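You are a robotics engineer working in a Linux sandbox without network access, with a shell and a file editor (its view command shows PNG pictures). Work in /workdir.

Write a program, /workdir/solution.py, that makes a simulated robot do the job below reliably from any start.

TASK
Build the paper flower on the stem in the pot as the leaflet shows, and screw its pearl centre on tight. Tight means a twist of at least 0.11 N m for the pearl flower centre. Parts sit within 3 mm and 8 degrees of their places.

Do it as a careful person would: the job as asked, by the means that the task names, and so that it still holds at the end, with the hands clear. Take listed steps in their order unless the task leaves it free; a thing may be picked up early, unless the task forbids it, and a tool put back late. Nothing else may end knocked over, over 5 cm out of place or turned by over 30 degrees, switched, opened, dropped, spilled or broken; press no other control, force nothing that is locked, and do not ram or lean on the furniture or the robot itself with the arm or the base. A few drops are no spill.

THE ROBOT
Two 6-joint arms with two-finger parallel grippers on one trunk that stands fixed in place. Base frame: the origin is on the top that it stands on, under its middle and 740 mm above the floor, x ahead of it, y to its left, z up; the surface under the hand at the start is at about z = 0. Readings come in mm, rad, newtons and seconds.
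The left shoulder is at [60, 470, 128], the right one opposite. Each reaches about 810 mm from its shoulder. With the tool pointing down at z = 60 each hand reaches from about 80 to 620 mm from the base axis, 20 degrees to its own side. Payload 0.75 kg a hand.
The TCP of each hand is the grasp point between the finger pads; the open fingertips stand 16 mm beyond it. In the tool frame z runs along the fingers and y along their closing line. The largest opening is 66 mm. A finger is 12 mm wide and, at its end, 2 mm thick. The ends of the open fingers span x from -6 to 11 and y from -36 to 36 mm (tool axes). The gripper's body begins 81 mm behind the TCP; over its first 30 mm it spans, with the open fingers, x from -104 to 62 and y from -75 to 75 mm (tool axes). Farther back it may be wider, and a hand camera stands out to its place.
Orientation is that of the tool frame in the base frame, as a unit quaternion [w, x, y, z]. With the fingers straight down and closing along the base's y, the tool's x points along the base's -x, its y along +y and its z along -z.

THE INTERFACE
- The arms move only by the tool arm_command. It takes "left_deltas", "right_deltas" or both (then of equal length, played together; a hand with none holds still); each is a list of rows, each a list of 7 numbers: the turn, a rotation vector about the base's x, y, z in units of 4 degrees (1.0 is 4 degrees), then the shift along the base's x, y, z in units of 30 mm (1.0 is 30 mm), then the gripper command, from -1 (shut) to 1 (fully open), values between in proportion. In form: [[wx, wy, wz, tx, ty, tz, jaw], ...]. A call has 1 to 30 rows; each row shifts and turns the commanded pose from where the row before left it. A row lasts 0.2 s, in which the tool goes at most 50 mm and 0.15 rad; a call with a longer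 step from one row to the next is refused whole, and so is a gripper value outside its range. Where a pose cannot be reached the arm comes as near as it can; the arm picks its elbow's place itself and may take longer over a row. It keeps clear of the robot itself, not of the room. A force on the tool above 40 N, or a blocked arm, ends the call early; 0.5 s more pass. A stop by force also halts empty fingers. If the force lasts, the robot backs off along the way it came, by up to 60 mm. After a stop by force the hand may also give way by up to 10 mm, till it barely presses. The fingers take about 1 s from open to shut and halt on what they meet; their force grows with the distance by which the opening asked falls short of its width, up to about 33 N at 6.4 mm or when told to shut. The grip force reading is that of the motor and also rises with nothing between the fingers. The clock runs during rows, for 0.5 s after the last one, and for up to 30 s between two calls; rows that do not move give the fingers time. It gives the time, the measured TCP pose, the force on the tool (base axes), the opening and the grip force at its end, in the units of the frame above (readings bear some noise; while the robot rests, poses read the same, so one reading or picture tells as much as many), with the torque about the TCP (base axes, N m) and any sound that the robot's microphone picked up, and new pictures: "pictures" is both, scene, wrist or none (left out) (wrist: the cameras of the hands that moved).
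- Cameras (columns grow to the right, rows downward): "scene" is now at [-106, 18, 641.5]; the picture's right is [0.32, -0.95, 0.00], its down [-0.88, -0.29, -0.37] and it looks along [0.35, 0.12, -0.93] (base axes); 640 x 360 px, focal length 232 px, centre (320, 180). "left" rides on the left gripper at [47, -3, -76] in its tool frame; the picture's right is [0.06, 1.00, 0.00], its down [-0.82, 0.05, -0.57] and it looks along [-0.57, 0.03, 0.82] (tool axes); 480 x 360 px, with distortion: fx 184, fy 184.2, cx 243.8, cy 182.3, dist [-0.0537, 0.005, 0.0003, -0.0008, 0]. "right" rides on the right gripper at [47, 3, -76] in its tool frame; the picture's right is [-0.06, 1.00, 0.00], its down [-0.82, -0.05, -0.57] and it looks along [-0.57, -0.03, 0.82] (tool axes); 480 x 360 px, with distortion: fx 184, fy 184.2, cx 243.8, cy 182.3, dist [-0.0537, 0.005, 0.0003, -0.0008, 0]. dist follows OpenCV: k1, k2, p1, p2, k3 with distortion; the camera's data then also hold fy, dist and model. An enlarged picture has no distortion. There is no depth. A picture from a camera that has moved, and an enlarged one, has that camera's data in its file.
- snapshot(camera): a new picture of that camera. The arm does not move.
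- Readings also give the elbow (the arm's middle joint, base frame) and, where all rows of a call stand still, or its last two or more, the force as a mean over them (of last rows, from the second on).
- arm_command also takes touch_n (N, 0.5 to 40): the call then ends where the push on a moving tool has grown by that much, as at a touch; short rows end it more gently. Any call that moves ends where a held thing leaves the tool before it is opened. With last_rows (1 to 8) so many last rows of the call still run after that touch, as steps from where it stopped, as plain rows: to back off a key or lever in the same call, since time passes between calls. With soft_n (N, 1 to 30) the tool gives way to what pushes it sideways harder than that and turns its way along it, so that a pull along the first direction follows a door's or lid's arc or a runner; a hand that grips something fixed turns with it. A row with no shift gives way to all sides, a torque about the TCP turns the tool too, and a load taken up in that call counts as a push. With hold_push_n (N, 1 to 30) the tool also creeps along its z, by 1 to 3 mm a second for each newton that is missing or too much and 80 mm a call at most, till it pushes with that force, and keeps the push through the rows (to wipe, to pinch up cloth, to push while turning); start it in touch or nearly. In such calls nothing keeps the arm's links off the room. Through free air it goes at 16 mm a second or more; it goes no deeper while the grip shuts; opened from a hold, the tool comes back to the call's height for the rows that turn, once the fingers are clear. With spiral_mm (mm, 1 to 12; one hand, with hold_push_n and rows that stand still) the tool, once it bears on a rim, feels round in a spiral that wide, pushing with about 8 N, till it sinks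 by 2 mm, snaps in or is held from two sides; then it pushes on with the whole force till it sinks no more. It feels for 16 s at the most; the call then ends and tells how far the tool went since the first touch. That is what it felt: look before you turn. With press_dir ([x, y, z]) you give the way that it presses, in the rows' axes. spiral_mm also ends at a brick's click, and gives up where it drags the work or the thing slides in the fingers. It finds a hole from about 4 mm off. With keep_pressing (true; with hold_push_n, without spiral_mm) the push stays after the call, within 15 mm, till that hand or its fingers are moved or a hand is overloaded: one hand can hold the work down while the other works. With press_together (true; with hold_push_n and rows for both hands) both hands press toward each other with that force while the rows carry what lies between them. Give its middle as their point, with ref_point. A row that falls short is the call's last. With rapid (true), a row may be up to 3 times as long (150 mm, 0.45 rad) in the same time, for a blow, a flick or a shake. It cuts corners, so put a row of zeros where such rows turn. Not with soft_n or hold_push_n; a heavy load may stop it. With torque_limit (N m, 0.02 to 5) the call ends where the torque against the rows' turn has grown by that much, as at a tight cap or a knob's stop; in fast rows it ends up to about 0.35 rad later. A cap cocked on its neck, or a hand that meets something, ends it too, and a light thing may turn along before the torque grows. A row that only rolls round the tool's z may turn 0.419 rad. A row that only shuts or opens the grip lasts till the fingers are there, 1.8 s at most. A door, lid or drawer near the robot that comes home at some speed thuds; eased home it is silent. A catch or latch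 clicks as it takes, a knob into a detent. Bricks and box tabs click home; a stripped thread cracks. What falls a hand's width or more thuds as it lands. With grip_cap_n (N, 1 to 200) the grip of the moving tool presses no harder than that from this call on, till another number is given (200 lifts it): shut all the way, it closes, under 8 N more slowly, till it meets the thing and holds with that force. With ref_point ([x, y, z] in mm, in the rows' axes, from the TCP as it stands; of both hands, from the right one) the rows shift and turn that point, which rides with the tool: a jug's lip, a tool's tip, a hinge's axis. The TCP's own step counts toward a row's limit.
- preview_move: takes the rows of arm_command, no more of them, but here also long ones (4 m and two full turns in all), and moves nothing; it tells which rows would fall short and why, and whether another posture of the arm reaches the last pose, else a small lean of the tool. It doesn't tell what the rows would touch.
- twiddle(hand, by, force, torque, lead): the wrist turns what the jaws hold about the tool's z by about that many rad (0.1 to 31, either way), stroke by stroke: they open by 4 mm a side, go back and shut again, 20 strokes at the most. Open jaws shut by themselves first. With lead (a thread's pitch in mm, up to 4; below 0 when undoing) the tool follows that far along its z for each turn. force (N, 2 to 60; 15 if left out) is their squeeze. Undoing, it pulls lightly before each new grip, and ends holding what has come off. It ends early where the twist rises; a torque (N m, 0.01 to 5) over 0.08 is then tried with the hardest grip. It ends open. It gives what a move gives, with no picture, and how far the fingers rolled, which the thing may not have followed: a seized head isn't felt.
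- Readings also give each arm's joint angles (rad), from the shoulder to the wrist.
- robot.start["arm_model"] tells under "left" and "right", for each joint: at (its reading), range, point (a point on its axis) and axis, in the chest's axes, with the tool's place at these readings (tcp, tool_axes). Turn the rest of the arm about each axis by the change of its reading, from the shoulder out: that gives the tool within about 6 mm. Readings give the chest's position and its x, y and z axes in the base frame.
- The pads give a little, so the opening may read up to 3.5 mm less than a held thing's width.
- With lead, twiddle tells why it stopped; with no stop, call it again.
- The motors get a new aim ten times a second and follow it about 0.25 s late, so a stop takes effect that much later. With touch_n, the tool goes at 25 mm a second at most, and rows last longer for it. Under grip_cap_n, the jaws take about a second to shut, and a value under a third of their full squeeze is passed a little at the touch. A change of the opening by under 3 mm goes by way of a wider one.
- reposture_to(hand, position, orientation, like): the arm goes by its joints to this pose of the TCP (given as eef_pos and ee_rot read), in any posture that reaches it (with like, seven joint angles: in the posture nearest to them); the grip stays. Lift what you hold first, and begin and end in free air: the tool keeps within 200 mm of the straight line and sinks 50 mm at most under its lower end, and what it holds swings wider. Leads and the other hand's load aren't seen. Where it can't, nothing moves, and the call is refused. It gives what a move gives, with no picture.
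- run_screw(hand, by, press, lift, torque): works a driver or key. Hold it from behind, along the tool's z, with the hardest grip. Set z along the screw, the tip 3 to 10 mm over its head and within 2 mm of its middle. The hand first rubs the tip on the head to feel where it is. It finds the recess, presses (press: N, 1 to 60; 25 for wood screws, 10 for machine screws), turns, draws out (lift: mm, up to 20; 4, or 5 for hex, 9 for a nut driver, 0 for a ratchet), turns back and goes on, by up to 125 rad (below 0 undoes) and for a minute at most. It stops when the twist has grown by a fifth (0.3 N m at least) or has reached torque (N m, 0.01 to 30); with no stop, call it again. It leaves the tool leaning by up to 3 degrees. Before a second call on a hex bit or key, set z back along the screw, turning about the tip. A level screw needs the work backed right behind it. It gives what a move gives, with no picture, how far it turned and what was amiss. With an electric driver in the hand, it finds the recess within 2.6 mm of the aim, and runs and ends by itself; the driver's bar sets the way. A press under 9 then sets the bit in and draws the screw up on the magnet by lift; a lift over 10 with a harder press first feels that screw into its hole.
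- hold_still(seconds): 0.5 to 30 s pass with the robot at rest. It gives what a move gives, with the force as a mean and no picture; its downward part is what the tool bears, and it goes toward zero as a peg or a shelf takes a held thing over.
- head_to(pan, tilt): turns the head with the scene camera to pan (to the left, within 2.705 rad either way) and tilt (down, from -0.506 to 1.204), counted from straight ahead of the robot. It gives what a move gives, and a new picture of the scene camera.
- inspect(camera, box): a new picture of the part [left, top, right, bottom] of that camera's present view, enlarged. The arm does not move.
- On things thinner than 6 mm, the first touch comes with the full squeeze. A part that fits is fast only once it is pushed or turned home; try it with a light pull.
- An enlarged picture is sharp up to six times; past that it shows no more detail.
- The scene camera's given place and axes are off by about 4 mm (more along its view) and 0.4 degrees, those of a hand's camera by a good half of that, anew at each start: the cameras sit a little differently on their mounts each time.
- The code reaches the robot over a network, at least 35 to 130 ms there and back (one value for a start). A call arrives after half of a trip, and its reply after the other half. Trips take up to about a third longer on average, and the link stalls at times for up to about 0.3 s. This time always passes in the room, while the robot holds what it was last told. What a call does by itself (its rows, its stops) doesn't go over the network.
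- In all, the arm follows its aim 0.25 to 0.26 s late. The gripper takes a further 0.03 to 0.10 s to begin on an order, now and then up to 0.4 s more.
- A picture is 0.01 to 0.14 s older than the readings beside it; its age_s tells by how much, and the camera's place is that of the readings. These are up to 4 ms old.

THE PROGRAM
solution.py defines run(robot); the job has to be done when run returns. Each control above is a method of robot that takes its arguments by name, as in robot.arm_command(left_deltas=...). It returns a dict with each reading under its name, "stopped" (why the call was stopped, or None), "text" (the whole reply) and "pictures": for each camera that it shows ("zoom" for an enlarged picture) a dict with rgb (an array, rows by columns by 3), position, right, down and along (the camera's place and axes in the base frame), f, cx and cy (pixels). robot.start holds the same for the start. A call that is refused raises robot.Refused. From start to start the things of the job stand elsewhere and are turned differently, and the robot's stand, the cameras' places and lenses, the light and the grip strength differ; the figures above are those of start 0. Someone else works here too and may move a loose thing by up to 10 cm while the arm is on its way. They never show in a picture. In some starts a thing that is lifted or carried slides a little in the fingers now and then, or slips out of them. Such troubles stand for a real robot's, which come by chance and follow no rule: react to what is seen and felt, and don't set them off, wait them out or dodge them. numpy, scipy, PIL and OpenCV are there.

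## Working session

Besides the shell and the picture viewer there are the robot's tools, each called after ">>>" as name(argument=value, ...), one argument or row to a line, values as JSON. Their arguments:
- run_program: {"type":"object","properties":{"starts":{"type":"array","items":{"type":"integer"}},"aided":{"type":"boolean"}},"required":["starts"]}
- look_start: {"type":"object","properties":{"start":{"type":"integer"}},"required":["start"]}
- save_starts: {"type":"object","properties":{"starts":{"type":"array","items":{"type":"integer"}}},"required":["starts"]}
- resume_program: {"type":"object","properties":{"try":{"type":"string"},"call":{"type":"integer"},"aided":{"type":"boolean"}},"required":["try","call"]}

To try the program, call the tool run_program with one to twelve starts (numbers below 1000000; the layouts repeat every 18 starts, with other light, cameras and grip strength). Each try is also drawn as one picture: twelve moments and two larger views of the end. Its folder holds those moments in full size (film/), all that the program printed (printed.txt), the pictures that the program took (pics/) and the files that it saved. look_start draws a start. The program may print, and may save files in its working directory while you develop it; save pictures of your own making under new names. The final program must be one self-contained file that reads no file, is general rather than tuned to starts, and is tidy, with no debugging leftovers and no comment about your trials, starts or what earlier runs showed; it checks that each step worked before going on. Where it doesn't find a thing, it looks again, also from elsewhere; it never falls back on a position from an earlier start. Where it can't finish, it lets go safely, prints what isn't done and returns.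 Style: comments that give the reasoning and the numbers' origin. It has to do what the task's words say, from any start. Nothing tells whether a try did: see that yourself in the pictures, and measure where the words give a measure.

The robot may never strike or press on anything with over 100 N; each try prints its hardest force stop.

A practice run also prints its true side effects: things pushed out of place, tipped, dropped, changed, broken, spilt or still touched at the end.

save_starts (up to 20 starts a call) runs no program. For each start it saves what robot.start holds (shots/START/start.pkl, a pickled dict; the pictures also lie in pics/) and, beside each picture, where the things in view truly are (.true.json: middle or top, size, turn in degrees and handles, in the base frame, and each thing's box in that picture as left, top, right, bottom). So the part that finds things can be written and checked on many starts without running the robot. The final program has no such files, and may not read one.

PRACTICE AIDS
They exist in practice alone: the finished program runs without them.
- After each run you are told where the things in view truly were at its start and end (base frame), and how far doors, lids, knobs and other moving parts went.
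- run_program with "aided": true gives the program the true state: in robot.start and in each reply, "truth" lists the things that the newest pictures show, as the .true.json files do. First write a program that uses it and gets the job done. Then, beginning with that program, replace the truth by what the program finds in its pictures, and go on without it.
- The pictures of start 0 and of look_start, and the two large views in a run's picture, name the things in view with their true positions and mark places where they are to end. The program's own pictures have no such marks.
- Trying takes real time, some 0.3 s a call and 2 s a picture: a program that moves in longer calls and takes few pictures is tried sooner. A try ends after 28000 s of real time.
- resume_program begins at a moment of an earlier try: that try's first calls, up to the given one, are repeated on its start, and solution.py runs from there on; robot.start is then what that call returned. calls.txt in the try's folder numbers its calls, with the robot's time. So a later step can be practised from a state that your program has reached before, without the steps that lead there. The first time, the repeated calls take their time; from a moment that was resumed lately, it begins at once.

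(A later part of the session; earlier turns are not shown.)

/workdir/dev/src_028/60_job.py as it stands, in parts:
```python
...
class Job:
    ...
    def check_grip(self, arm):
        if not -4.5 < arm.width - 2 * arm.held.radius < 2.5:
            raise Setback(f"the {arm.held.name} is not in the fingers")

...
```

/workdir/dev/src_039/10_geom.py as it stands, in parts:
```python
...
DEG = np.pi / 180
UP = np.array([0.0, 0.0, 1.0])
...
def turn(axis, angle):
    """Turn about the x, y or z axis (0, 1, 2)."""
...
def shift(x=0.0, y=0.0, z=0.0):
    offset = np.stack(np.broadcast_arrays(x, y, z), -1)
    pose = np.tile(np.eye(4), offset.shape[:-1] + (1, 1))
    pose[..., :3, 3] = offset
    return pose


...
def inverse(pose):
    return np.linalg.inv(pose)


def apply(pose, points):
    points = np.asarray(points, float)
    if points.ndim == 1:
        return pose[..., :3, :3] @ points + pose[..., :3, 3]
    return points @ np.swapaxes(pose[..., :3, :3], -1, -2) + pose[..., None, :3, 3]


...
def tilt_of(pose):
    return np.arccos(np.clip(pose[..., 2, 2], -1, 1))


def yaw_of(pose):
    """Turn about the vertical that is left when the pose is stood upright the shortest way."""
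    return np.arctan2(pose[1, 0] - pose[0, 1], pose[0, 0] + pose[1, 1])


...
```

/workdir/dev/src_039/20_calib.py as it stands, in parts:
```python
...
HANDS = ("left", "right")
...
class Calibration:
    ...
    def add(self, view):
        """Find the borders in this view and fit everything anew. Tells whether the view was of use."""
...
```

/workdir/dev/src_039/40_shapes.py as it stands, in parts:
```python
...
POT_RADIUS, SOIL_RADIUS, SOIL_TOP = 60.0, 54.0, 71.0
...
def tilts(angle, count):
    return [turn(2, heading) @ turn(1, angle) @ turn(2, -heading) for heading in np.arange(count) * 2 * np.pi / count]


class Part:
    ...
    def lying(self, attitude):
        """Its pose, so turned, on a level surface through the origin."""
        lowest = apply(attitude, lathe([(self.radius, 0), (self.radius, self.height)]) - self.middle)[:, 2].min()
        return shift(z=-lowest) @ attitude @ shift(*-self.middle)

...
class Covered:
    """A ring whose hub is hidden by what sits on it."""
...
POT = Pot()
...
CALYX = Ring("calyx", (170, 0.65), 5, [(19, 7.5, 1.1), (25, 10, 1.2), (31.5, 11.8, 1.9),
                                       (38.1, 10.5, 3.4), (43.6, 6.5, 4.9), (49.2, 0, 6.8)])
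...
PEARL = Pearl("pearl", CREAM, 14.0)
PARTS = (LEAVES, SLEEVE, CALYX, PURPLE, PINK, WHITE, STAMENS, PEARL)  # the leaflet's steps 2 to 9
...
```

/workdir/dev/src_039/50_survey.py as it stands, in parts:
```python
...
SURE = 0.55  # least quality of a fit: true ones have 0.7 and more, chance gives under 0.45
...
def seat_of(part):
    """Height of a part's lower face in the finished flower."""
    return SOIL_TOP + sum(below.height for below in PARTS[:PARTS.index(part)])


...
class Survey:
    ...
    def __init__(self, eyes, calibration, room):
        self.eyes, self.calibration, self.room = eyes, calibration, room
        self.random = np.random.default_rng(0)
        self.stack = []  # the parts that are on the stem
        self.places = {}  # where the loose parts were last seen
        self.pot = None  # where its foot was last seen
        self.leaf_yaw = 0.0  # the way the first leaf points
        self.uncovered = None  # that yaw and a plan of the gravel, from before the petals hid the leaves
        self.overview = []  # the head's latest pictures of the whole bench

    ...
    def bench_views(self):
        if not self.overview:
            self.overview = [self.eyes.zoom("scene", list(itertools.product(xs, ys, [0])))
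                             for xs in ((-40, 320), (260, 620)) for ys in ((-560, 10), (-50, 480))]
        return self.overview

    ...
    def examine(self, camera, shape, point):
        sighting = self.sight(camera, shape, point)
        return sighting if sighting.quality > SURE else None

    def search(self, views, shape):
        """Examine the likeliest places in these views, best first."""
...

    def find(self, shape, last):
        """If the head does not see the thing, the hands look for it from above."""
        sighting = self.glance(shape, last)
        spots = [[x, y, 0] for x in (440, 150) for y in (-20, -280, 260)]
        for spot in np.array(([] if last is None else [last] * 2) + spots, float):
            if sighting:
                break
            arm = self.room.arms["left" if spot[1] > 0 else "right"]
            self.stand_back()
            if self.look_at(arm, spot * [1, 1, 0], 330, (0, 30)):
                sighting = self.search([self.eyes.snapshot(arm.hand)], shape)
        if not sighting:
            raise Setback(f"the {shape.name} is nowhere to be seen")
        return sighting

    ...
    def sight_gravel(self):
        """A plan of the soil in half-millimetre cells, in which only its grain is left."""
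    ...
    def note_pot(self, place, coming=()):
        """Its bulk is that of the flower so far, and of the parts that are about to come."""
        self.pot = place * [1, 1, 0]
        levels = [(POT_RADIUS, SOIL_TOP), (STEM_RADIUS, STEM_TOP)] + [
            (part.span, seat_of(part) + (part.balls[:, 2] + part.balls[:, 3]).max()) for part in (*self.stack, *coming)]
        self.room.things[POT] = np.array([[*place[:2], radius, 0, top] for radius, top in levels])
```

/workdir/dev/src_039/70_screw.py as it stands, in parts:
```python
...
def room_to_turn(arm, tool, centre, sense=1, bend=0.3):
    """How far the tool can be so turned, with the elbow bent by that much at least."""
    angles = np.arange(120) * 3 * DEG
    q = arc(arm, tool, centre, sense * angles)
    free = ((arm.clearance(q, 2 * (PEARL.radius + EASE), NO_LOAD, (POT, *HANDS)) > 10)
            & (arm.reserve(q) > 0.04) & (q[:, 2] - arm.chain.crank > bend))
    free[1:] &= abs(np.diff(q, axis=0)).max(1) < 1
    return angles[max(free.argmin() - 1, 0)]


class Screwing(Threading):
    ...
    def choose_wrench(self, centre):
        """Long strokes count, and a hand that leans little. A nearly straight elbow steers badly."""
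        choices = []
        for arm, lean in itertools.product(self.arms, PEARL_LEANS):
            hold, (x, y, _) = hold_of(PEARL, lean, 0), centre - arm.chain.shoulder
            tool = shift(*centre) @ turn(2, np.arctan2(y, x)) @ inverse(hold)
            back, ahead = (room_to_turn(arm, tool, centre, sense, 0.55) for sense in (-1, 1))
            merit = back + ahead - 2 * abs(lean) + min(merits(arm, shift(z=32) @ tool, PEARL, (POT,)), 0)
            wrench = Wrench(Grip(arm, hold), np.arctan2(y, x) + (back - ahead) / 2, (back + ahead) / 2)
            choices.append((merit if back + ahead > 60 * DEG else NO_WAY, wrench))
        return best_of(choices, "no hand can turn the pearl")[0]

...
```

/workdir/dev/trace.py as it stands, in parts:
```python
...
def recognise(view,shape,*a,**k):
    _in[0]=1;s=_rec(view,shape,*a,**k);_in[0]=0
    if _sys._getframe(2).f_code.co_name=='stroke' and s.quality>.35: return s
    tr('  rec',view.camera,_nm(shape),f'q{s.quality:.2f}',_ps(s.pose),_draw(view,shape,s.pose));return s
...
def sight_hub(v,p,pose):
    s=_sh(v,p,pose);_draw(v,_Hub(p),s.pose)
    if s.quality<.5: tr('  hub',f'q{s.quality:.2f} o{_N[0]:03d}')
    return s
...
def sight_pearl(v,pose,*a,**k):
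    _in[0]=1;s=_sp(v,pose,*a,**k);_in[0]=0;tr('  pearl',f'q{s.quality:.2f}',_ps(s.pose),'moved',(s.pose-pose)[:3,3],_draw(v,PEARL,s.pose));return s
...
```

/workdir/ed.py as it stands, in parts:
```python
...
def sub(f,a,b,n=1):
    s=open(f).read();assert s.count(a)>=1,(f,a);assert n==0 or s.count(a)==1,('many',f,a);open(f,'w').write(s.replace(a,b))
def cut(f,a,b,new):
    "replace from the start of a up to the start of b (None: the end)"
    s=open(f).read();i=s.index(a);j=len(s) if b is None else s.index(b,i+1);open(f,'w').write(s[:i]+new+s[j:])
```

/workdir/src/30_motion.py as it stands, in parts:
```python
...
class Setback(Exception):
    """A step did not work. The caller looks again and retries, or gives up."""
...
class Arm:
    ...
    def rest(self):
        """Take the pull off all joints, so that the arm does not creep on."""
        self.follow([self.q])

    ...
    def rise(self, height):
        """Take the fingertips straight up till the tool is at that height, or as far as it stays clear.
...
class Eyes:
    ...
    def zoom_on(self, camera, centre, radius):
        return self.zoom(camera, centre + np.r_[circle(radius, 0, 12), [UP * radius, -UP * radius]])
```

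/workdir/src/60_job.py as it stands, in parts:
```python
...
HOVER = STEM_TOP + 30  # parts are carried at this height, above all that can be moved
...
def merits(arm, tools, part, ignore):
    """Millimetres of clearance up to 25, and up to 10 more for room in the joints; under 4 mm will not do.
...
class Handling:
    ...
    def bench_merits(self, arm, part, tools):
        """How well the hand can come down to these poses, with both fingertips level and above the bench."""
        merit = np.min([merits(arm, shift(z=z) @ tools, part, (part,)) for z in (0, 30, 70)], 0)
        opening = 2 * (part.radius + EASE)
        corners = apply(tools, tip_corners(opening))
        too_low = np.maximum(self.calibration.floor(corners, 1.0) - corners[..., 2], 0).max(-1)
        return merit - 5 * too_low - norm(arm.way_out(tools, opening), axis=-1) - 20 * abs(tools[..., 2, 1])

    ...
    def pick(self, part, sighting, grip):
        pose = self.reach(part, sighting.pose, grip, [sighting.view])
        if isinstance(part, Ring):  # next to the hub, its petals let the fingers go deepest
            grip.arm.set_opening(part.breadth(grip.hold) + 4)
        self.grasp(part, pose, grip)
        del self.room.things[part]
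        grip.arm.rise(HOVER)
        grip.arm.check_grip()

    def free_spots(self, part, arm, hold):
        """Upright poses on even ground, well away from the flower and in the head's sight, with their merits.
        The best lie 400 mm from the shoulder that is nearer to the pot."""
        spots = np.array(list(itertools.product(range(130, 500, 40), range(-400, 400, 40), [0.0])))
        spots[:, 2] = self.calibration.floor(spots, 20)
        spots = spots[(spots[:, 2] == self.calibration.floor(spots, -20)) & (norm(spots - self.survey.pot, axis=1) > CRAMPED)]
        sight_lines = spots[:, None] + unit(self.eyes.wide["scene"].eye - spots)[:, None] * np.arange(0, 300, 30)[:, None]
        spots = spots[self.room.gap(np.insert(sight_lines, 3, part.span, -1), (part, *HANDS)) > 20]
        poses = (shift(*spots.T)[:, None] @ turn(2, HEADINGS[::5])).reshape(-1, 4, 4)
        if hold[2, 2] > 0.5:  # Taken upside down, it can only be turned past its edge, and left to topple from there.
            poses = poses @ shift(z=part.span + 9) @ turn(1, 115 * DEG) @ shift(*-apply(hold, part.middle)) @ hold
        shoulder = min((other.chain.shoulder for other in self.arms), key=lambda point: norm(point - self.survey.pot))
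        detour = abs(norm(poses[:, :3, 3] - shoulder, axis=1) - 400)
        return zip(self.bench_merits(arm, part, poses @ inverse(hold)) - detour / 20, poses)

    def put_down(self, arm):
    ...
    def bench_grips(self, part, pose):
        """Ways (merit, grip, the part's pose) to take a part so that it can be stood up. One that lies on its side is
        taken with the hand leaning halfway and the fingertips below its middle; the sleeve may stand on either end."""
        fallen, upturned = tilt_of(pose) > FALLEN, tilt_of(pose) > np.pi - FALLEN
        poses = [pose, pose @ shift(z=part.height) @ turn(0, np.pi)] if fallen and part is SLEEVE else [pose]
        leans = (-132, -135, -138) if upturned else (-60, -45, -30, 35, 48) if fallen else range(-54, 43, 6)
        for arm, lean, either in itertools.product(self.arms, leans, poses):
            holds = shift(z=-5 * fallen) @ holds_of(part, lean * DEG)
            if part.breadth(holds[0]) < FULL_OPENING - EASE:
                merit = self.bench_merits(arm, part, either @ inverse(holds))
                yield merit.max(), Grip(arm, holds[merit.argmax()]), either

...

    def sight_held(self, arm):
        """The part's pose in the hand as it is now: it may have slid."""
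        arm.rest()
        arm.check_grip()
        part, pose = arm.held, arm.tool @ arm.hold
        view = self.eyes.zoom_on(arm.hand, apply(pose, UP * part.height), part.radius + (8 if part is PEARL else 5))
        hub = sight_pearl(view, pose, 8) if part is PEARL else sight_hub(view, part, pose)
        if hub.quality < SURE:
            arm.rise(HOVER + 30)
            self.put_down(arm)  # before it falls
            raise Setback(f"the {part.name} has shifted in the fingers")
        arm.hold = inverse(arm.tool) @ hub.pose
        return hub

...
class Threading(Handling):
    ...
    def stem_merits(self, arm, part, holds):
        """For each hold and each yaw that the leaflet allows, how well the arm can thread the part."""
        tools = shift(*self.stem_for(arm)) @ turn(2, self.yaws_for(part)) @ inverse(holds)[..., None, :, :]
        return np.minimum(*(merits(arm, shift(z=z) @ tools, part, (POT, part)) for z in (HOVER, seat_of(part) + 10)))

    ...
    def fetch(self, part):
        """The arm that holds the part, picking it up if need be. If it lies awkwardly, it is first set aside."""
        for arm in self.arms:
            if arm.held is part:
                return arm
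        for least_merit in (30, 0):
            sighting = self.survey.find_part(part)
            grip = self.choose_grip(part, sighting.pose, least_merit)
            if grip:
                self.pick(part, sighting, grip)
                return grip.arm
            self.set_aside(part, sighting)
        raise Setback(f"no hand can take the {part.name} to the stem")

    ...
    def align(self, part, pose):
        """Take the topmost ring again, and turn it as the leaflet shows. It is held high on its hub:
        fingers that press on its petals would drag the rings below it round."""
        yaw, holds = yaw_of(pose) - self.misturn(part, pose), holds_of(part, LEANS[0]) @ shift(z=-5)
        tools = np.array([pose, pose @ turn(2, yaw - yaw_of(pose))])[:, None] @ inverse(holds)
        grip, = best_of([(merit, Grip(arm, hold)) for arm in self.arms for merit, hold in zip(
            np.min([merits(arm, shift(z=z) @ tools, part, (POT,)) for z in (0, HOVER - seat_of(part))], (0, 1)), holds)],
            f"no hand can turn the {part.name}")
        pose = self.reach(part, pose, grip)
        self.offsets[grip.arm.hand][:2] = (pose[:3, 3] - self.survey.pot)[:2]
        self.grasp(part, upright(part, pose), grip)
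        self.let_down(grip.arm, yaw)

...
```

```bash
cd /workdir && cat src/40_shapes.py; cat dev/trace.py dev/drop.py
```

```text
# ------------------------------------------------------------------------------------------------
# The things of the job, and how their poses are read from pictures.
# Sizes and colours (hue in degrees, saturation) were measured in close-up pictures.
# ------------------------------------------------------------------------------------------------

GREEN, CREAM, GRAVEL = (104, 0.5), (38, 0.1), (40, 0.13)
GOLD, BRASS, SHADED_BRASS = (43, 0.65), (41, 1.1), (43, 0.9)
HOLE = 4.53  # radius of the hole in every hub
STEM_RADIUS, STEM_TOP, THREAD_LENGTH = 4.0, 198.0, 15.5
STEM_FLAT = 2.8  # radius of the stem's flat top, inside its chamfer
POT_RADIUS, SOIL_RADIUS, SOIL_TOP = 60.0, 54.0, 71.0
FALLEN = 45 * DEG  # a part that tilts by more lies on its side or on its head

# A piece of outline: points, points just ahead of them (anticlockwise round the inside, as the eye
# sees it), the inside's colour (None: brighter than outside), and how true the model is there (mm).
Line = namedtuple("Line", "points ahead colour spread")
Sighting = namedtuple("Sighting", "pose quality view")


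def rim(radius, z, count, colour, spread, sense=1):
    points = circle(radius, z, count)
    return Line(points, apply(turn(2, 0.01 * sense), points), colour, spread)


def piece(line, keep):
    return line._replace(points=line.points[keep], ahead=line.ahead[keep])


def silhouette(corners, eye, count, colour, spread):
    """The outline of a convex body, given by points of its surface."""
    rays = corners - eye
    along = unit(rays.mean(0))
    right = unit(np.cross(along, [0.3, 0.5, 0.1]))
    flat = 1000 * rays @ np.array([right, np.cross(right, along)]).T / (rays @ along)[:, None]
    loop = cv2.convexHull(flat.astype(np.float32), returnPoints=False)[:, 0]
    loop = np.r_[loop, loop[0]]
    way = np.r_[0, np.cumsum(norm(np.diff(flat[loop], axis=0), axis=1))]
    points, ahead = (np.array([np.interp((np.arange(count) + lead) * way[-1] / count, way, values)
                               for values in corners[loop].T]).T for lead in (0.4, 0.45))
    return Line(points, ahead, colour, spread)


def lathe(profile, count=48):
    return np.concatenate([circle(radius, z, count) for radius, z in profile])


def tilts(angle, count):
    return [turn(2, heading) @ turn(1, angle) @ turn(2, -heading) for heading in np.arange(count) * 2 * np.pi / count]


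class Part:
    """A loose part. Its own z runs up its hole, from the lower face."""

    radius = height = 12.0  # of the hub, by which it is held
    fold = 1  # it looks the same so many times in a turn
    cell = 1.2  # grain of the coarse search (mm)

    def __init__(self, name, colour, span):
        self.name, self.colour, self.span = name, colour, span

    @property
    def middle(self):
        return UP * self.height / 2

    def breadth(self, hold):
        """Its width between the fingers."""
        return 2 * self.radius

    def balls_at(self, pose):
        """Its bulk, for keeping clear of things."""
        centres = apply(pose, self.balls[:, :3])
        return np.concatenate([centres, np.zeros_like(centres[..., :1]) + self.balls[:, 3:]], -1)

    def lying(self, attitude):
        """Its pose, so turned, on a level surface through the origin."""
        lowest = apply(attitude, lathe([(self.radius, 0), (self.radius, self.height)]) - self.middle)[:, 2].min()
        return shift(z=-lowest) @ attitude @ shift(*-self.middle)

    def end_face(self, eye):
        """Hole and edge of the end that shows."""
        z, sense = (self.height, 1) if eye[2] > self.height / 2 else (0, -1)
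        if abs(unit(eye - UP * z)[2]) < 0.3:
            return []
        return [rim(HOLE, z, 32, None, 0.1, -sense), rim(self.radius, z, 48, None, 0.1, sense)]


class Ring(Part):
    """A hub with leaves or petals. edge: points (outward, sideways, up) along one side of a petal, to its tip."""

    def __init__(self, name, colour, fold, edge):
        super().__init__(name, colour, edge[-1][0])
        self.fold, self.cell = fold, 1.0 + self.span / 80
        spline, round_about = CubicSpline(np.linspace(0, 1, len(edge)), edge), turn(2, np.arange(fold) * 2 * np.pi / fold)
        shares = np.linspace(0.05, 0.92, 48 // fold)
        self.petals = [apply(round_about, np.r_[spline(shares - lead), spline(shares + lead) * [1, -1, 1]]).reshape(-1, 3)
                       for lead in (0, 0.01)]
        outward, width, up = max(edge, key=lambda point: point[1])
        blades = apply(round_about, [[outward, 0, up / 2], [self.span - 0.8 * width, 0, up / 2]]).reshape(-1, 3)
        self.balls = np.r_[[[0, 0, 4, 14]], np.c_[blades, np.full(2 * fold, width)]]

    def breadth(self, hold):
        return 2 * (self.span if hold[2, 2] > 0.5 else self.radius)  # upside down, its petals cover the hub

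    def lines(self, eye):
        points, ahead = self.petals if eye[2] > 0 else self.petals[::-1]
        return self.end_face(eye) + [Line(points, ahead, self.colour, 1.0)]  # petals differ by a millimetre or two

    def attitudes(self):
        return [lean @ turn(2, yaw) for lean in [np.eye(4), turn(0, np.pi)] + tilts(16 * DEG, 6)
                for yaw in np.arange(0, 360 / self.fold, 10) * DEG]


class Sleeve(Part):
    radius, height, fold = 10.0, 45.0, 360
    balls = np.array([[0, 0, z, 13] for z in (8, 22, 37)], float)

    def lines(self, eye):
        face = self.end_face(eye)  # it is brighter than the wall, but not than the bench behind it
        return (face[:1] + [piece(edge, edge.points[:, :2] @ eye[:2] > 200) for edge in face[1:]]
                + [silhouette(lathe([(10, 0), (10, 45)]), eye, 70, self.colour, 0.2)])

    def attitudes(self):
        return [np.eye(4)] + tilts(15 * DEG, 6) + tilts(90 * DEG, 24)[:12]


class Pearl(Part):
    """A white dome on a twelve-sided gold band. Its y runs across two of the flats."""

    radius, height, fold, cell = 13.5, 13.6, 12, 0.8
    balls = np.array([[0, 0, 10, 17]], float)
    BAND = apply(turn(2, 15 * DEG), lathe([(13.2, 0), (14, 0.8), (14, height)], 12))
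    DOME = lathe([(12.8 * np.cos(angle), 14.2 + 11 * np.sin(angle)) for angle in np.arange(0, 90, 6) * DEG], 64)

    def lines(self, eye):
        whole = silhouette(np.r_[self.BAND, self.DOME], eye, 110, GOLD, 0.12)
        on_band = whole.points[:, 2] < self.height + 0.1
        if eye[2] > self.height:
            return [piece(whole, on_band), silhouette(self.DOME, eye, 90, None, 0.12)]
        return [piece(whole, on_band), piece(whole._replace(colour=None), ~on_band)]

    def attitudes(self):
        return [np.eye(4), turn(2, 15 * DEG)] + tilts(20 * DEG, 8) + tilts(90 * DEG, 16)


class Uncoloured:
    """A shape against a background that may have any colour, also its own."""

    def __init__(self, shape):
        self.shape, self.middle = shape, shape.middle

    def lines(self, eye):
        return [line._replace(colour=ANY) for line in self.shape.lines(eye)]


class Covered:
    """A ring whose hub is hidden by what sits on it."""

    def __init__(self, ring):
        self.ring, self.middle, self.cell = ring, ring.middle, ring.cell

    def lines(self, eye):
        return self.ring.lines(eye)[-1:]


class Fingers:
    """The ends of the two black fingers in tool axes, as their own hand's camera sees them."""

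    middle = FINGERTIPS
    CORNERS = np.array([[11, 7.6, 3.4], [8.8, 1.6, 15.4], [8.8, 0, 15.4], [-1.3, 0, 15.4], [-3, 0.4, 3.4]])

    def __init__(self, width):
        self.width = width

    def lines(self, eye):
        along = np.r_[np.linspace(0.1, 0.9, 8), 1.5, np.linspace(2.1, 2.9, 10), np.linspace(3.1, 3.5, 4)]
        return [Line(*((np.array([np.interp(along - lead * side, range(5), values) for values in self.CORNERS.T]).T
                        + [0, self.width / 2, 0]) * [1, side, 1] for lead in (0, 0.01)), None, 0.1) for side in (1, -1)]


class Thread:
    """The brass end of the stem, down to whatever is stacked round it. The origin is at the foot of the pot."""

    middle, cell, span = UP * (STEM_TOP - 6), 0.5, 14.0

    def __init__(self, stack_top=SOIL_TOP):
        self.corners = lathe([(3.8, max(stack_top, STEM_TOP - THREAD_LENGTH)), (3.8, STEM_TOP - 1.8), (STEM_FLAT, STEM_TOP)])

    def lines(self, eye):
        return [silhouette(self.corners, eye, 60, BRASS, 0.15)]


class Pot:
    """Known by its gravel and its stem."""

    name, colour, span, cell, middle = "pot", GRAVEL, SOIL_RADIUS, 1.8, UP * SOIL_TOP

    def lines(self, eye):
        shaft = lathe([(STEM_RADIUS, SOIL_TOP + 60), (STEM_RADIUS, STEM_TOP - THREAD_LENGTH)])
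        return [rim(SOIL_RADIUS, SOIL_TOP, 90, GRAVEL, 0.8), silhouette(shaft, eye, 40, GREEN, 0.4),
                silhouette(Thread().corners, eye, 20, BRASS, 0.4)]


POT = Pot()
LEAVES = Ring("leaf pair", (114, 0.6), 2, [(21.9, 9.5, 1.1), (35.5, 16.8, 2.4), (47.7, 21.4, 6.2),
                                           (61.4, 20.8, 11.7), (74.7, 11.8, 17.2), (83.5, 0, 22.3)])
SLEEVE = Sleeve("sleeve", GREEN, 16.0)
CALYX = Ring("calyx", (170, 0.65), 5, [(19, 7.5, 1.1), (25, 10, 1.2), (31.5, 11.8, 1.9),
                                       (38.1, 10.5, 3.4), (43.6, 6.5, 4.9), (49.2, 0, 6.8)])
PURPLE = Ring("purple ring", (-97, 0.4), 6, [(46, 25.5, 11.4), (51.2, 25.1, 15.1), (59.4, 21.9, 19.7),
                                             (67.3, 15, 24.3), (71.6, 6.7, 26.8), (72.7, 0, 28.2)])
PINK = Ring("pink ring", (-5, 0.45), 6, [(37.5, 20.5, 8.1), (43.4, 19.6, 11.5), (48.2, 17.2, 14.3),
                                         (51.8, 13.8, 16.6), (55.4, 8.8, 18.9), (57.9, 0, 20.8)])
WHITE = Ring("white ring", CREAM, 5, [(26.2, 17.8, 3), (31.5, 17, 5.8), (35.2, 15.1, 8),
                                      (38, 12.3, 9.8), (40.7, 7.5, 11.8), (42.2, 0, 12.8)])
STAMENS = Ring("stamen ring", (44, 0.75), 12, [(21.2, 5.7, 3.3), (21.8, 2.9, 3.3), (22, 0, 3.3)])
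PEARL = Pearl("pearl", CREAM, 14.0)
PARTS = (LEAVES, SLEEVE, CALYX, PURPLE, PINK, WHITE, STAMENS, PEARL)  # the leaflet's steps 2 to 9


def upright(part, pose):
    """The same pose without the tilt that a part on the stem cannot have; its upper face is what was seen best."""
    return shift(*apply(pose, UP * part.height) - UP * part.height) @ turn(2, yaw_of(pose))


def outline_of(shape, pose, view):
    return [line for line in shape.lines(apply(inverse(pose), view.eye)) if len(line.points)]


def outward(pixels, ahead):
    return unit(ahead - pixels)[:, ::-1] * [-1, 1]


def coarse_search(view, shape, poses, reach):
    """Slide each of these poses up to reach across a level plan of the view. Best first."""
    centre, cell = apply(poses[0], shape.middle), shape.cell
    outlines = []
    for pose in poses:
        outlines.append([(line.colour, *((view.on_level(view.project(apply(pose, points)), centre[2]) - centre)[:, :2] / cell
                                         for points in line[:2])) for line in outline_of(shape, pose, view)])
    size = int(max(abs(points).max() for outline in outlines for _, points, _ in outline)) + 4
    slack = int(reach / cell)
    steps = np.arange(-size - slack, size + slack + 1) * cell
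    pixels = view.project(centre + np.stack(np.meshgrid(steps, steps, 0, indexing="ij"), -1)[:, :, 0])
    plans = {colour: blur(sample(view.layer(colour), np.clip(pixels, 0, view.size - 1)), 0.8)
             for outline in outlines for colour, _, _ in outline}
    found = []
    for pose, outline in zip(poses, outlines):
        stencils = {colour: np.zeros((2 * size + 1,) * 2, np.float32) for colour, _, _ in outline}
        for colour, points, ahead in outline:
            for side in (-1, 1):  # a plan is a picture's mirror image, so outward() points inward here
                cells = np.round(points + 1.5 * side * outward(points, ahead)).astype(int) + size
                np.add.at(stencils[colour], tuple(cells.T), side * (0.6 if colour is None else 1))
        scores = sum(cv2.matchTemplate(plans[colour], stencil, cv2.TM_CCORR) for colour, stencil in stencils.items())
        _, score, _, (j, i) = cv2.minMaxLoc(scores)
        count = sum(len(points) for _, points, _ in outline)
        found.append(Sighting(shift((i - slack) * cell, (j - slack) * cell) @ pose, score / count, view))
    return sorted(found, key=lambda sighting: -sighting.quality)


def find_edges(view, line, pose, offset, reach):
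    """For each point of a line, the strongest edge across it: pixels, normals, and which were found."""
    pixels, ahead = (view.project(apply(pose, points)) + offset for points in line[:2])
    normals, layer = outward(pixels, ahead), view.layer(line.colour)
    profiles = sample(layer, pixels[:, None] + normals[:, None] * np.arange(-reach - 1, reach + 2.0)[:, None])
    nearness = 1 - 0.5 * np.linspace(-1, 1, 2 * reach + 1) ** 2
    drops = profiles[:, :-2] - profiles[:, 2:]
    places, heights = peaks((norm(drops, axis=2) if line.colour == ANY else drops) * nearness)
    edges = pixels + normals * (places - reach)[:, None]
    hidden = (sample(view.black, pixels - 4 * normals) > 0.5) | ~view.inside(pixels, reach + 2)
    return edges, normals, (heights > (0.035 if line.colour in (None, ANY) else 0.15)) & ~hidden, hidden


def fit_outline(views, shape, pose, spread, reaches=(2.5, 1.2, 0.6)):
    """Refine a pose by the edges in some views. spread: how far it may have to turn about, and shift along,
    the base's axes. The quality is the share of the unhidden outline that lies on an edge."""
    pivot = shift(*apply(pose, shape.middle))
    scales = [view.scale(pivot[:3, 3]) for view in views]
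    # Each further view may lie a little aside of the first, since the calibration is not perfect.
    aside = [1e-3] + [4 if view.camera != views[0].camera else 0.05 for view in views[1:]]
    spread = np.r_[spread, np.repeat(np.multiply(aside, scales), 2)]
    x = np.zeros(len(spread))

    def posed(x):
        return pivot @ motion(x[:6]) @ inverse(pivot) @ pose

    def misses(x):
        now = posed(x)
        return np.concatenate([((view.project(apply(now, points)) + offset - edges) * normals).sum(1)
                               for view, offset, (points, edges, normals) in zip(views, x[6:].reshape(-1, 2), matches)])

    for reach in reaches:
        matches, shown, total = [], 0, 0
        for view, scale, offset in zip(views, scales, x[6:].reshape(-1, 2)):
            pieces = []
            for line in outline_of(shape, posed(x), view):
                span = int(max(reach, 2.5 * line.spread) * scale) + 2
                edges, normals, found, hidden = find_edges(view, line, posed(x), offset, span)
                sigma = norm([line.spread * scale, (reach - reaches[-1]) * scale / 4, 0.3])
                pieces.append([line.points[found], edges[found], normals[found] / sigma])
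                shown, total = shown + (~hidden).sum(), total + len(hidden)
            matches.append([np.concatenate(column) for column in zip(*pieces)])
        x, _ = robust_fit(misses, x, spread, 4)
    return Sighting(posed(x), (abs(misses(x)) < 2).sum() / max(shown, 0.4 * total), views[0])


def recognise(view, shape, poses, reach, spread):
    """The best fit near any of these poses. A fallen thing is the less likely reading of a picture."""
    fits = [fit_outline([view], shape, guess.pose, spread) for guess in coarse_search(view, shape, poses, reach)[:4]]
    return max(fits, key=lambda fit: fit.quality - 0.04 * (tilt_of(fit.pose) > FALLEN))


def blobs(views, shape, grid, allowed, count):
    """Points of a level grid round which the views show a patch of the shape's colour and size."""
    width = 0.65 * shape.span / norm(grid[1, 0] - grid[0, 0])
    plan = np.zeros(grid.shape[:2], np.float32)
    for view in views:
        pixels = view.project(grid)
        shown = view.inside(pixels, 1) & (sample(cv2.dilate(view.black, disc(1)), pixels) == 0)
        values = np.where(shown, sample(view.layer(shape.colour), pixels), 99)
        ground = cv2.morphologyEx(values, cv2.MORPH_OPEN, disc(2 * width))
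        plan = np.maximum(plan, np.clip(values - ground, 0, 1) * shown * allowed)
    response = blur(plan, width) - blur(plan, 2 * width)
    for _ in range(count):
        _, height, _, (j, i) = cv2.minMaxLoc(response)
        if height > 0.04:
            yield grid[i, j]
        response[norm(grid - grid[i, j], axis=-1) < 1.2 * shape.span + 10] = 0


# ---- development tracing ----
np.set_printoptions(precision=1,suppress=True,linewidth=200)
_TF=open('trace.txt','w');_R=[None];_N=[0]
def tr(*a):
    r=_R[0];_TF.write(f"[{r.n} {r.last.get('clock',0):.0f}s] "+' '.join(str(x) for x in a)+'\n');_TF.flush()
def _nm(s): return getattr(s,'name',type(s).__name__)
def _ps(p): return f"{p[:3,3]} ax{p[:2,2]/DEG} tilt {tilt_of(p)/DEG:.1f} yaw {yaw_of(p)/DEG:.1f}"
def _draw(v,shape,pose):
    im=(255*(v.rgb/255)**.8)[...,::-1].astype(np.uint8).copy()
    for l in outline_of(shape,pose,v):
        for p in np.clip(v.project(apply(pose,l.points)),-999,1999): cv2.circle(im,tuple(int(x) for x in np.round(p*16)),16,(0,0,255),-1,cv2.LINE_AA,4)
    _N[0]+=1;f=f'o{_N[0]:03d}';cv2.imwrite(f+'.jpg',im);return f
_fit,_rec,_in=fit_outline,recognise,[0]
def fit_outline(views,shape,*a,**k):
    s=_fit(views,shape,*a,**k)
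    if not _in[0]: tr('  fit',len(views),views[0].camera,_nm(shape),f'q{s.quality:.2f}',_ps(s.pose),_draw(views[0],shape,s.pose))
    return s
def recognise(view,shape,*a,**k):
    _in[0]=1;s=_rec(view,shape,*a,**k);_in[0]=0
    if _sys._getframe(2).f_code.co_name=='stroke' and s.quality>.35: return s
    tr('  rec',view.camera,_nm(shape),f'q{s.quality:.2f}',_ps(s.pose),_draw(view,shape,s.pose));return s
def _wrap(cls,name,post=None,pre=None):
    f=getattr(cls,name,None)
    if f is None: return
    def w(self,*a,**k):
        if pre: pre(self,*a,**k)
        r=f(self,*a,**k)
        if post: tr(name,post(self,r,*a,**k))
        return r
    setattr(cls,name,w)
def _hs(h): return f"{h[:3,3]} lean {np.arctan2(h[0,2],-h[2,2])/DEG:.1f} side {h[1,2]/DEG:.1f} spin {np.arctan2(h[1,0],h[1,1])/DEG:.1f}"
_si=Setback.__init__
def _sinit(s,*a): _si(s,*a);tr('SETBACK',*a)
Setback.__init__=_sinit
_wrap(Arm,'settle',lambda s,r,p,t,*a:f"miss {apply(s.tool,p)-t}")
_wrap(Arm,'glide',lambda s,r,t,*a,**k:f"{s.hand} to {t[:3,3]} miss {(s.tool-t)[:3,3]} F{_R[0].last.get(s.hand+'_force')}")
_wrap(Arm,'set_opening',lambda s,r,o,*a,**k:f"{o} -> {s.width} {_R[0].last[s.hand+'_grip_force']}N")
_wrap(Job,'choose_grip',lambda s,g,p,*a,**k:f"{p.name} {g.arm.hand} {_hs(g.hold)}" if g else None)
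_wrap(Job,'pick',None,lambda s,p,si,g:tr("choose_grip pick",p.name,g.arm.hand,_hs(g.hold)) if _sys._getframe(2).f_code.co_name=="set_aside" else 0)
_wrap(Job,'sight_petals',lambda s,r,arm:_hs(arm.hold))
_wrap(Job,'sight_held',lambda s,h,arm,*a,**k:f"q{h.quality:.2f} "+_hs(arm.hold)+f" o{_N[0]:03d}")
_NG=[]
def _ng(s,p,st): _NG.append(np.r_[apply(s.tool,p),-s.strain[1]*STIFFNESS[1]/s.rates(p,s.q)[1,2]])
_wrap(Arm,'nudge',None,_ng)
_wrap(Arm,'feed',lambda s,r,p,t,*a,**k:f"{r} "+' '.join('%.1f,%.1f,%.0f/%.0f'%tuple(x-np.r_[t[:2],STEM_TOP,0]) for x in _NG+[np.r_[apply(s.tool,p),0]]),lambda *a,**k:_NG.clear())
class _Hub:
    def __init__(s,p,extra=[]): s.p=p;s.extra=extra
    def lines(s,eye): return [rim(s.p.radius,s.p.height-.6,40,0,0),rim(HOLE,s.p.height-.6,10,0,0),rim(HOLE,0,30,0,0)]+s.extra
_sh,_st=sight_hub,sight_tip
def sight_hub(v,p,pose):
    s=_sh(v,p,pose);_draw(v,_Hub(p),s.pose)
    if s.quality<.5: tr('  hub',f'q{s.quality:.2f} o{_N[0]:03d}')
    return s
def sight_tip(v,p,pose,th,foot):
    f=_st(v,p,pose,th,foot)
    if f is not None:
        _N[0]-=1;_draw(v,_Hub(p,[Line(apply(inverse(pose),f+circle(3.8,196.4,12)),0,0,0)]),pose);tr('  tip',f,'moved',f-foot,'hub-tip',pose[:3,3]-f-UP*STEM_TOP)
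    return f
def save(job,tag):
    c,s=job.calibration,job.survey;ix=lambda p:-1 if p is POT else PARTS.index(p)
    _pk.dump(dict(start={k:v for k,v in _R[0].start.items()},x=c.x,boards=c.boards,greys=c.greys,tips=c.fingertips,boxes=job.room.boxes,leaflet=job.room.leaflet,things={ix(p):v for p,v in job.room.things.items()},
      stack=len(s.stack),places={ix(p):v for p,v in s.places.items()},pot=s.pot,yaw=s.leaf_yaw,notes=job.offsets,unc=s.uncovered,arms=[(a.q,a.aim,a.opening,a.width) for a in job.arms],read=job.eyes.wide['scene'].read),open(f'state_{tag}.pkl','wb'))
    tr('STATE',tag,'call',_R[0].n)
def restore(robot,f):
    d=_pk.load(open(f,'rb'));robot.start=d['start'];job=Job(robot);c,s=job.calibration,job.survey;th=PARTS+(POT,)
    c.x,c.boards,c.greys,c.fingertips,job.room.boxes,job.room.leaflet,s.pot,s.leaf_yaw,job.offsets=[d[k] for k in'x boards greys tips boxes leaflet pot yaw notes'.split()]
    job.room.things.update({th[i]:v for i,v in d['things'].items()});s.places.update({th[i]:v for i,v in d['places'].items()});s.stack+=PARTS[:d['stack']]
    for a,v in zip(job.arms,d['arms']): a.q,a.aim,a.opening,a.width=v;a.aim_weight=20
    job.eyes.wide['scene'].read=d['read'];s.uncovered=d.get('unc') or (s.leaf_yaw,s.sight_gravel());return job
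_tri=triangulate
class _Ci:
    def __init__(s,r): s.r=r
    def lines(s,eye): return [rim(s.r,0,20,0,0)]
def triangulate(vs,c,r,reach):
    s=_tri(vs,c,r,reach);tr('  tri',r,f'q{s.quality:.2f}',s.pose[:3,3],*[_draw(v,_Ci(r),s.pose) for v in vs]);return s
_sp=sight_pearl
def sight_pearl(v,pose,*a,**k):
    _in[0]=1;s=_sp(v,pose,*a,**k);_in[0]=0;tr('  pearl',f'q{s.quality:.2f}',_ps(s.pose),'moved',(s.pose-pose)[:3,3],_draw(v,PEARL,s.pose));return s
def T(job,tag,cam='scene'):
    job.eyes.zoom_on(cam,job.survey.pot+UP*195,40)
    tr('TRUTH',tag,'; '.join(f"{t['name'].split()[0]} {t['centre'][:2] if t['name'][:2] in('we','pe') else ''} z{t['foot_top_z'][0]} y{t['yaw']:.0f} t{t['tilt']}" for t in _R[0].last['truth'] if t['name'].split()[0] in('pearl','yellow','weighted','small','pink','large')))
def txt(r): return [l for l in r['text'].split('\n') if not l.startswith(('left','chest','head','right','clock'))]

_TW=[];_CP=[]
_pt=Survey.pot_turn
def _ptw(s,b,g):
    v=_pt(s,b,g);t={t['name'].split()[0]:t.get('yaw') for t in _LT};arm=[a for a in s.room.arms.values() if a.held is PEARL and PEARL in s.stack]
    if not arm: tr('  pot_turn',round(v/DEG,1),'guess',round(g/DEG,1));return v
    arm=arm[0];_CP.append((arm.tool@arm.hold)[:3,3])
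    _TW.append('%.0f'%(100*arm.roll_torque)+('<%d>'%round(v/DEG) if v else '')+('r%d'%((t['pearl']-t['weighted'])%360) if 'pearl' in t and 'weighted' in t and (v or arm.roll_torque>.1) else ''))
    return v
Survey.pot_turn=_ptw
def _pre(s,arm,*a,**k): _TW.clear();_CP[:]=[(arm.tool@arm.hold)[:3,3]]
def _post(s,r,arm,path,w):
    c=np.array(_CP)-_CP[0];f=s.frictions[arm.hand]
    return f"{arm.hand} p{w.press} {r} tot {_tot[0]:.0f} lo{c.min(0)} hi{c.max(0)} fr {np.median(f):.3f}/{np.std(f):.3f} w{arm.width} "+' '.join(_TW[-12:])
_wrap(Job,'drive_to_stop',_post,_pre)
_tot=[0]
def _sp2(s,arm,an,w): _tot[0]+=an/DEG
_wrap(Job,'stroke_path',None,_sp2)
_wrap(Job,'choose_wrench',lambda s,r,c,*a:f"{r[0].arm.hand} {_hs(r[0].hold)} back {(r[2]-r[1])/DEG:.0f}")
def _truth(): return '; '.join(f"{t['name'].split()[0][:4]}{t['centre'][:2] if t['name'][:2] in('we','pe') else ''} z{t['foot_top_z'][0]:.0f} y{t['yaw']:.0f} t{t['tilt']}" for t in _LT if t['name'].split()[0] in('pearl','weighted','small','pink','large'))
_LT=[];_zm=Eyes.zoom
def _zoom(s,*a): v=_zm(s,*a);_LT[:]=_R[0].last.get('truth',[]);return v
Eyes.zoom=_zoom
_wrap(Job,'turn_back',lambda s,r,*a:_truth())
_wrap(Job,'screw_on',lambda s,r,*a:(s.eyes.zoom_on('scene',s.survey.pot+UP*150,120),_truth())[1])
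_wrap(Job,'grasp',lambda s,r,p,po,g:_hs(g.arm.hold)+f' w{g.arm.width}')
_po=Job.persist
def _pers(s,step,*a):
    if step.__name__=='put_on': save(s,len(s.survey.stack))
    return _po(s,step,*a)
Job.persist=_pers
_wrap(Job,'screw_on',None,lambda s:save(s,8))
_wrap(Job,'misturn',lambda s,r,p,*a:f'{p.name} {r/DEG:.1f}')
_run=run
_run=run
def _all(job):
    job.eyes.snapshot('scene')
    return '; '.join(f"{t['name'].split()[0][:4]}{t['name'].split()[1][:2]}{t['centre']} t{t.get('tilt')}" for t in _R[0].last.get('truth',[]) if 'shirt' not in t['name'] and 'board' not in t['name'] and 'leaflet' not in t['name'])
def arm_drops(robot,which,lo=0,hi=1,times=1):
    rng=np.random.default_rng(int(abs(robot.start['left_eef_pos'][0])*1000)+int(_tm.time()));done=[]
    bts=Job.bring_to_stem
    def w(s,arm):
        p=arm.held
        if done.count(p)>=times or PARTS.index(p) not in which: return bts(s,arm)
        done.append(p);fm=arm.free_move
        def fm2(path):
            sh=rng.uniform(lo,hi);k=max(int(sh*len(path)),1);del arm.free_move
            fm(path[:k]);arm.opening=2*p.radius+6;arm.follow(path[min(k,len(path)-1):k+3]);arm.set_opening(0)
            tr('DROP',p.name,f'{sh:.2f}',(arm.tool@arm.hold)[:3,3],'pot',s.survey.pot)
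            s.withdraw();tr('LANDED',_all(s));save(s,f'd{PARTS.index(p)}{done.count(p)}')
            raise Setback('dropped on purpose')
        arm.free_move=fm2
        return bts(s,arm)
    Job.bring_to_stem=w
def run(robot):
    robot=_R[0]=Rec(robot,3000);arm_drops(robot,range(8),0,0.75)
    Job.screw_on=lambda s:None
    global ATTEMPTS;ATTEMPTS=4
    _run(robot)
```

```bash
cd /workdir && cp -r src dev/src_042 && ./py e_.py && cat > e_.py <<'EOF'
from ed import *
f='src/50_survey.py'
cut(f,'    def sight_perched(','    def find(self','''    def sight_perched(self, part):
        """A part that was dropped may have landed on the soil, on the leaves or in the topmost petals."""
        levels = [SOIL_TOP, SOIL_TOP + 14] + [seat_of(part) + z for z in (0, 14, 28) if CALYX in self.stack]
        attitudes = part.attitudes() + [lean @ attitude for lean in tilts(35 * DEG, 8) for attitude in part.attitudes()
                                        if tilt_of(attitude) < DEG]
        view = self.eyes.zoom_on("scene", self.pot + UP * (levels[0] + levels[-1]) / 2, POT_RADIUS + part.span + 20)
        sightings = [recognise(view, part, [shift(*self.pot + UP * z) @ part.lying(attitude) for attitude in attitudes],
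                               POT_RADIUS, PERCHED) for z in levels]
        return max(sightings, key=lambda sighting: sighting.quality)

    def glance(self, shape, last):
        """The head looks where the thing last was, then all over the bench, and on the flower."""
        sighting = last is not None and self.examine("scene", shape, last) or self.search(self.bench_views(), shape)
        if shape in self.handled and shape not in self.stack:
            perched = self.sight_perched(shape)
            if perched.quality > (sighting.quality if sighting else SURE):
                return perched
        return sighting

''')
sub(f,'''        self.pot = None  # where''','''        self.handled = set()  # those of them that have been in a hand
        self.pot = None  # where''')
f='src/60_job.py'
sub(f,'(POT, part))','(*FLOWER, part))')
sub(f,'part, (POT,))','part, FLOWER)')
sub(f,'''        del self.room.things[part]
''','''        del self.room.things[part]
        self.survey.handled.add(part)
''')
sub(f,'''        merit = np.min([merits(arm, shift(z=z) @ tools, part, (part,)) for z in (0, 30, 70)], 0)
''','''        ignore = (part, FLOWER[1]) if self.survey.places[part][2] > SOIL_TOP else (part,)  # and what it lies on
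        merit = np.min([merits(arm, shift(z=z) @ tools, part, ignore) for z in (0, 30, 70)], 0)
''')
sub(f,'''        if hold[2, 2] > 0.5:  # Taken upside down, it can only be turned past its edge, and left to topple from there.
            poses = poses @ shift(z=part.span + 9) @ turn(1, 115 * DEG) @ shift(*-apply(hold, part.middle)) @ hold
''','''        if hold[2, 2] > -0.25:
            # Taken upside down, it can only be turned past its edge, and left to topple from there.
            # Taken square from the side, it can only be laid down again.
            height, lean = (part.span + 9, 115 * DEG) if hold[2, 2] > 0.5 else (part.radius, np.pi)
            poses = poses @ shift(z=height) @ turn(1, lean) @ shift(*-apply(hold, part.middle)) @ hold
''')
sub(f,'''        taken with the hand leaning halfway and the fingertips below its middle; the sleeve may stand on either end."""''',
'''        taken with the fingertips below its middle and the hand leaning halfway or, as a last resort, from above.
        The sleeve may stand on either end."""''')
sub(f,'(-60, -45, -30, 35, 48) if fallen','(-90, -60, -45, -30, 35, 48) if fallen')
sub(f,'yield merit.max(), Grip','yield merit.max() - 60 * (lean == -90), Grip')
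sub(f,'for least_merit in (30, 0):','for least_merit in (30, 0, 0):')
cut(f,'    def sight_held(','''

# ---------''','''    def insist(self, arm, sighting):
        """A held part that does not show as it should is put down before it falls."""
        part = arm.held
        if sighting.quality < SURE:
            arm.rise(HOVER + 30)
            self.put_down(arm)
            raise Setback(f"the {part.name} has shifted in the fingers")

    def sight_held(self, arm):
        """The part's pose in the hand as it is now: it may have slid."""
        arm.rest()
        arm.check_grip()
        part, pose = arm.held, arm.tool @ arm.hold
        view = self.eyes.zoom_on(arm.hand, apply(pose, UP * part.height), part.radius + (8 if part is PEARL else 5))
        hub = sight_pearl(view, pose, 8) if part is PEARL else sight_hub(view, part, pose)
        self.insist(arm, hub)
        arm.hold = inverse(arm.tool) @ hub.pose
        return hub

    def sight_petals(self, arm):
        """A held ring may also have turned in the fingers, or tipped."""
        pose = arm.tool @ arm.hold
        view = self.eyes.zoom_on(arm.hand, pose[:3, 3], arm.held.span + 10)
        guesses = list(pose @ turn(2, np.arange(-21, 22, 3) * DEG))
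        petals = recognise(view, Covered(arm.held), guesses, 2, [0.01, 0.01, 0.2, 0.3, 0.3, 1])
        self.insist(arm, petals)
        arm.hold = arm.hold @ turn(2, yaw_of(inverse(pose) @ petals.pose))
''')
f='src/70_screw.py'
sub(f,'(POT, *HANDS)','(*FLOWER, *HANDS)')
sub(f,'PEARL, (POT,))','PEARL, FLOWER)')
f='dev/trace.py'
sub(f,"ix=lambda p:-1 if p is POT else PARTS.index(p)","ix=lambda p:p if isinstance(p,str) else PARTS.index(p)")
sub(f,"job.room.things.update({th[i]:v for i,v in d['things'].items()});","job.room.things.update({th[i]:v for i,v in d['things'].items() if not isinstance(i,str) and i>=0});")
sub(f,"(s.leaf_yaw,s.sight_gravel());return job","(s.leaf_yaw,s.sight_gravel());s.note_pot(s.pot);s.handled={p for p in PARTS if p not in job.room.things};return job")
EOF
./py e_.py; grep -n "POT\b" src/*.py; cat r.sh dev/res.py dev/landed.py; cat ed.py; sed -n 1,60p lib.py
```

```text
src/40_shapes.py:205:POT = Pot()
src/50_survey.py:93:        if shape is POT:
src/50_survey.py:104:        radius = 130 if shape is POT else 1.2 * shape.span + 25
src/50_survey.py:114:        loose = shape is not POT and shape not in self.stack
src/50_survey.py:194:        marker = PURPLE if PURPLE in self.stack else CALYX if CALYX in self.stack else POT
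src/50_survey.py:220:        view = self.eyes.zoom_on("scene", self.pot + POT.middle, POT_RADIUS + 15)
#!/bin/bash
# r.sh run state upto: build a resumed try
cd /workdir; (echo "STATE='/workdir/runs/$1/state_$2.pkl';UPTO=${3:-9}"; cat dev/${4:-res}.py) > dev/tx.py; ./b.sh tx; grep "STATE $2" runs/$1/trace.txt
def run(robot):
    robot=_R[0]=Rec(robot,2500);job=restore(robot,STATE)
    job.survey.take_stock()
    for part in PARTS[min(len(job.survey.stack),7):UPTO]: job.persist(job.put_on,part)
import re,glob,sys
K={'leaf':'greepa','slee':'greest','caly':'tealpa','purp':'largpu','pink':'pinkpe','whit':'smalwh','stam':'yellst','pear':'pearfl'}
for d in sorted(glob.glob('runs/'+sys.argv[1]+'*')):
    print('==',d)
    for l in open(d+'/trace.txt'):
        if 'DROP' in l: k=K[l.split()[3][:4]];a=l.strip()
        elif 'LANDED' in l: print(a,'->',re.findall(k+r'(.*? t[\d.]+)',l))
        elif 'SETB' in l and 'purpose' not in l or 'grip pick' in l: print('      ',l.strip()[:130])
import os
os.chdir('/workdir')
def sub(f,a,b,n=1):
    s=open(f).read();assert s.count(a)>=1,(f,a);assert n==0 or s.count(a)==1,('many',f,a);open(f,'w').write(s.replace(a,b))
def cut(f,a,b,new):
    "replace from the start of a up to the start of b (None: the end)"
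    s=open(f).read();i=s.index(a);j=len(s) if b is None else s.index(b,i+1);open(f,'w').write(s[:i]+new+s[j:])
import pickle,glob,sys,json,time,os
for _f in sorted(glob.glob('/workdir/src/*.py')): exec(compile(open(_f).read(),_f,'exec'))
from mont import mont
np.set_printoptions(precision=2,suppress=True,linewidth=170)
def rundir(n):
    a=str(n).split('.');return glob.glob(f'/workdir/runs/{int(a[0]):03d}_start'+(a[1] if len(a)>1 else '*'))[0]
class Pic(dict):
    def __missing__(s,k):
        if k=='rgb': return cv2.imread(s['file'])[...,::-1].copy()
        raise KeyError(k)
def load(n):
    d=rundir(n);f=open(d+'/log.pkl','rb');L=[]
    while True:
        try:L.append(pickle.load(f))
        except Exception:break
    for c in('scene','left','right','zoom'):
        fs=sorted(glob.glob(d+f'/pics/*_{c}.png'),key=lambda x:int(os.path.basename(x).split('_')[0]));rs=[(kw,r) for _,kw,r in L if c in r['pictures']]
        if len(fs)!=len(rs): fs=fs[-len(rs):] if len(fs)>len(rs) else [None]*(len(rs)-len(fs))+fs
        for f,(kw,r) in zip(fs,rs): r['pictures'][c]=Pic(r['pictures'][c],file=f,camera=kw.get('camera','scene') if c=='zoom' else c)
    return L
def truth(L):
    T={}
    for x in L:
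        for t in x[2].get('truth',[]):T.setdefault(t['name'],t)
    return T
def calib(n,step=1,force=False):
    L=load(n);cal=Calibration(L[0][2]);fn=f'/workdir/dev/cal_{n}.pkl'
    if os.path.exists(fn) and not force: cal.x,cal.boards,cal.covariance=pickle.load(open(fn,'rb'));return cal
    v=View([r for k,_,r in L if k=='head_to'][0]['pictures']['scene'],'scene',cal);cal.find_boards(v);cal.add(v)
    for h in HANDS:
        for r in [r for k,kw,r in L[1:] if h in r['pictures']][::step]: cal.add(View(r['pictures'][h],h,cal))
    pickle.dump((cal.x,cal.boards,cal.covariance),open(fn,'wb'));return cal
def views(L,cal,kind='zoom'): return [View(r['pictures'][kind],r['pictures'][kind]['camera'],cal) for k,kw,r in L if kind in r['pictures']]
def bgr(v,g=1): return (255*(np.clip(v.rgb if hasattr(v,'rgb') else v,0,255)/255)**g)[...,::-1].astype(np.uint8).copy()
def dots(im,px,col=(0,0,255),r=1,k=1):
    for p in np.reshape(px,(-1,2)): cv2.circle(im,tuple(int(x) for x in np.round(((p+.5)*k-.5)*16)),int(r*16),col,-1,cv2.LINE_AA,4)
    return im
def filepic(f): return Pic(json.load(open(f[:-4]+'.json')),file=f)
def loadrun(n):
    L=load(n);cal=Calibration(L[0][2]);cal.x,cal.boards,cal.covariance,index=pickle.load(open(rundir(n)+'/cal.pkl','rb'))[:4]
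    for cam in ('scene','left','right'):
        for v in views(L,cal,cam)[:10]:
            px=v.project(apply(np.array(cal.board_poses()),np.r_[circle(60,0,40),circle(110,0,80)]));c=sample(blur(v.rgb,1.5),px[v.inside(px,3)]);c=c[c.max(1)>0.5*np.percentile(v.rgb,70)]
            cal.greys[cam]+=list(c/c.mean(1,keepdims=True))
    return L,cal,index
NAMES=dict(zip(['green paper leaf pair','green stem sleeve','teal paper calyx','large purple petal ring','pink petal ring','small white petal ring','yellow stamen ring','pearl flower centre'],PARTS))
def show(v,p,pose,g=.8,col=(0,0,255),im=None):
    return dots(bgr(v,g) if im is None else im,v.project(apply(pose,np.concatenate([l.points for l in p.lines(apply(inverse(pose),v.eye))]))),col,r=1.2)
def loadstate(n):
    L=load(n);cal=Calibration(L[0][2]);d=pickle.load(open(sorted(glob.glob(rundir(n)+'/state_*.pkl'))[0],'rb'))
    cal.x,cal.boards,cal.greys,cal.fingertips=d['x'],d['boards'],d['greys'],d['tips'];return L,cal
def hs(h): return f"{h[:3,3]} lean {np.arctan2(h[0,2],-h[2,2])/DEG:.1f} side {h[1,2]/DEG:.1f} spin {np.arctan2(h[1,0],h[1,1])/DEG:.1f}"
def resumed(n,base):
    L=load(n);d=pickle.load(open(sorted(glob.glob(rundir(base)+'/state_*.pkl'))[-1],'rb'));cal=Calibration(d['start'])
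    cal.x,cal.boards,cal.greys,cal.fingertips=d['x'],d['boards'],d['greys'],d['tips'];return L,cal
def zooms(L,cal,cam=None):
    return [(View(r['pictures']['zoom'],kw['camera'],cal),{t['name'].split()[0]:t for t in r.get('truth',[])},r['pictures']['zoom']['file']) for k,kw,r in L if k=='inspect' and cam in(None,kw['camera'])]
```

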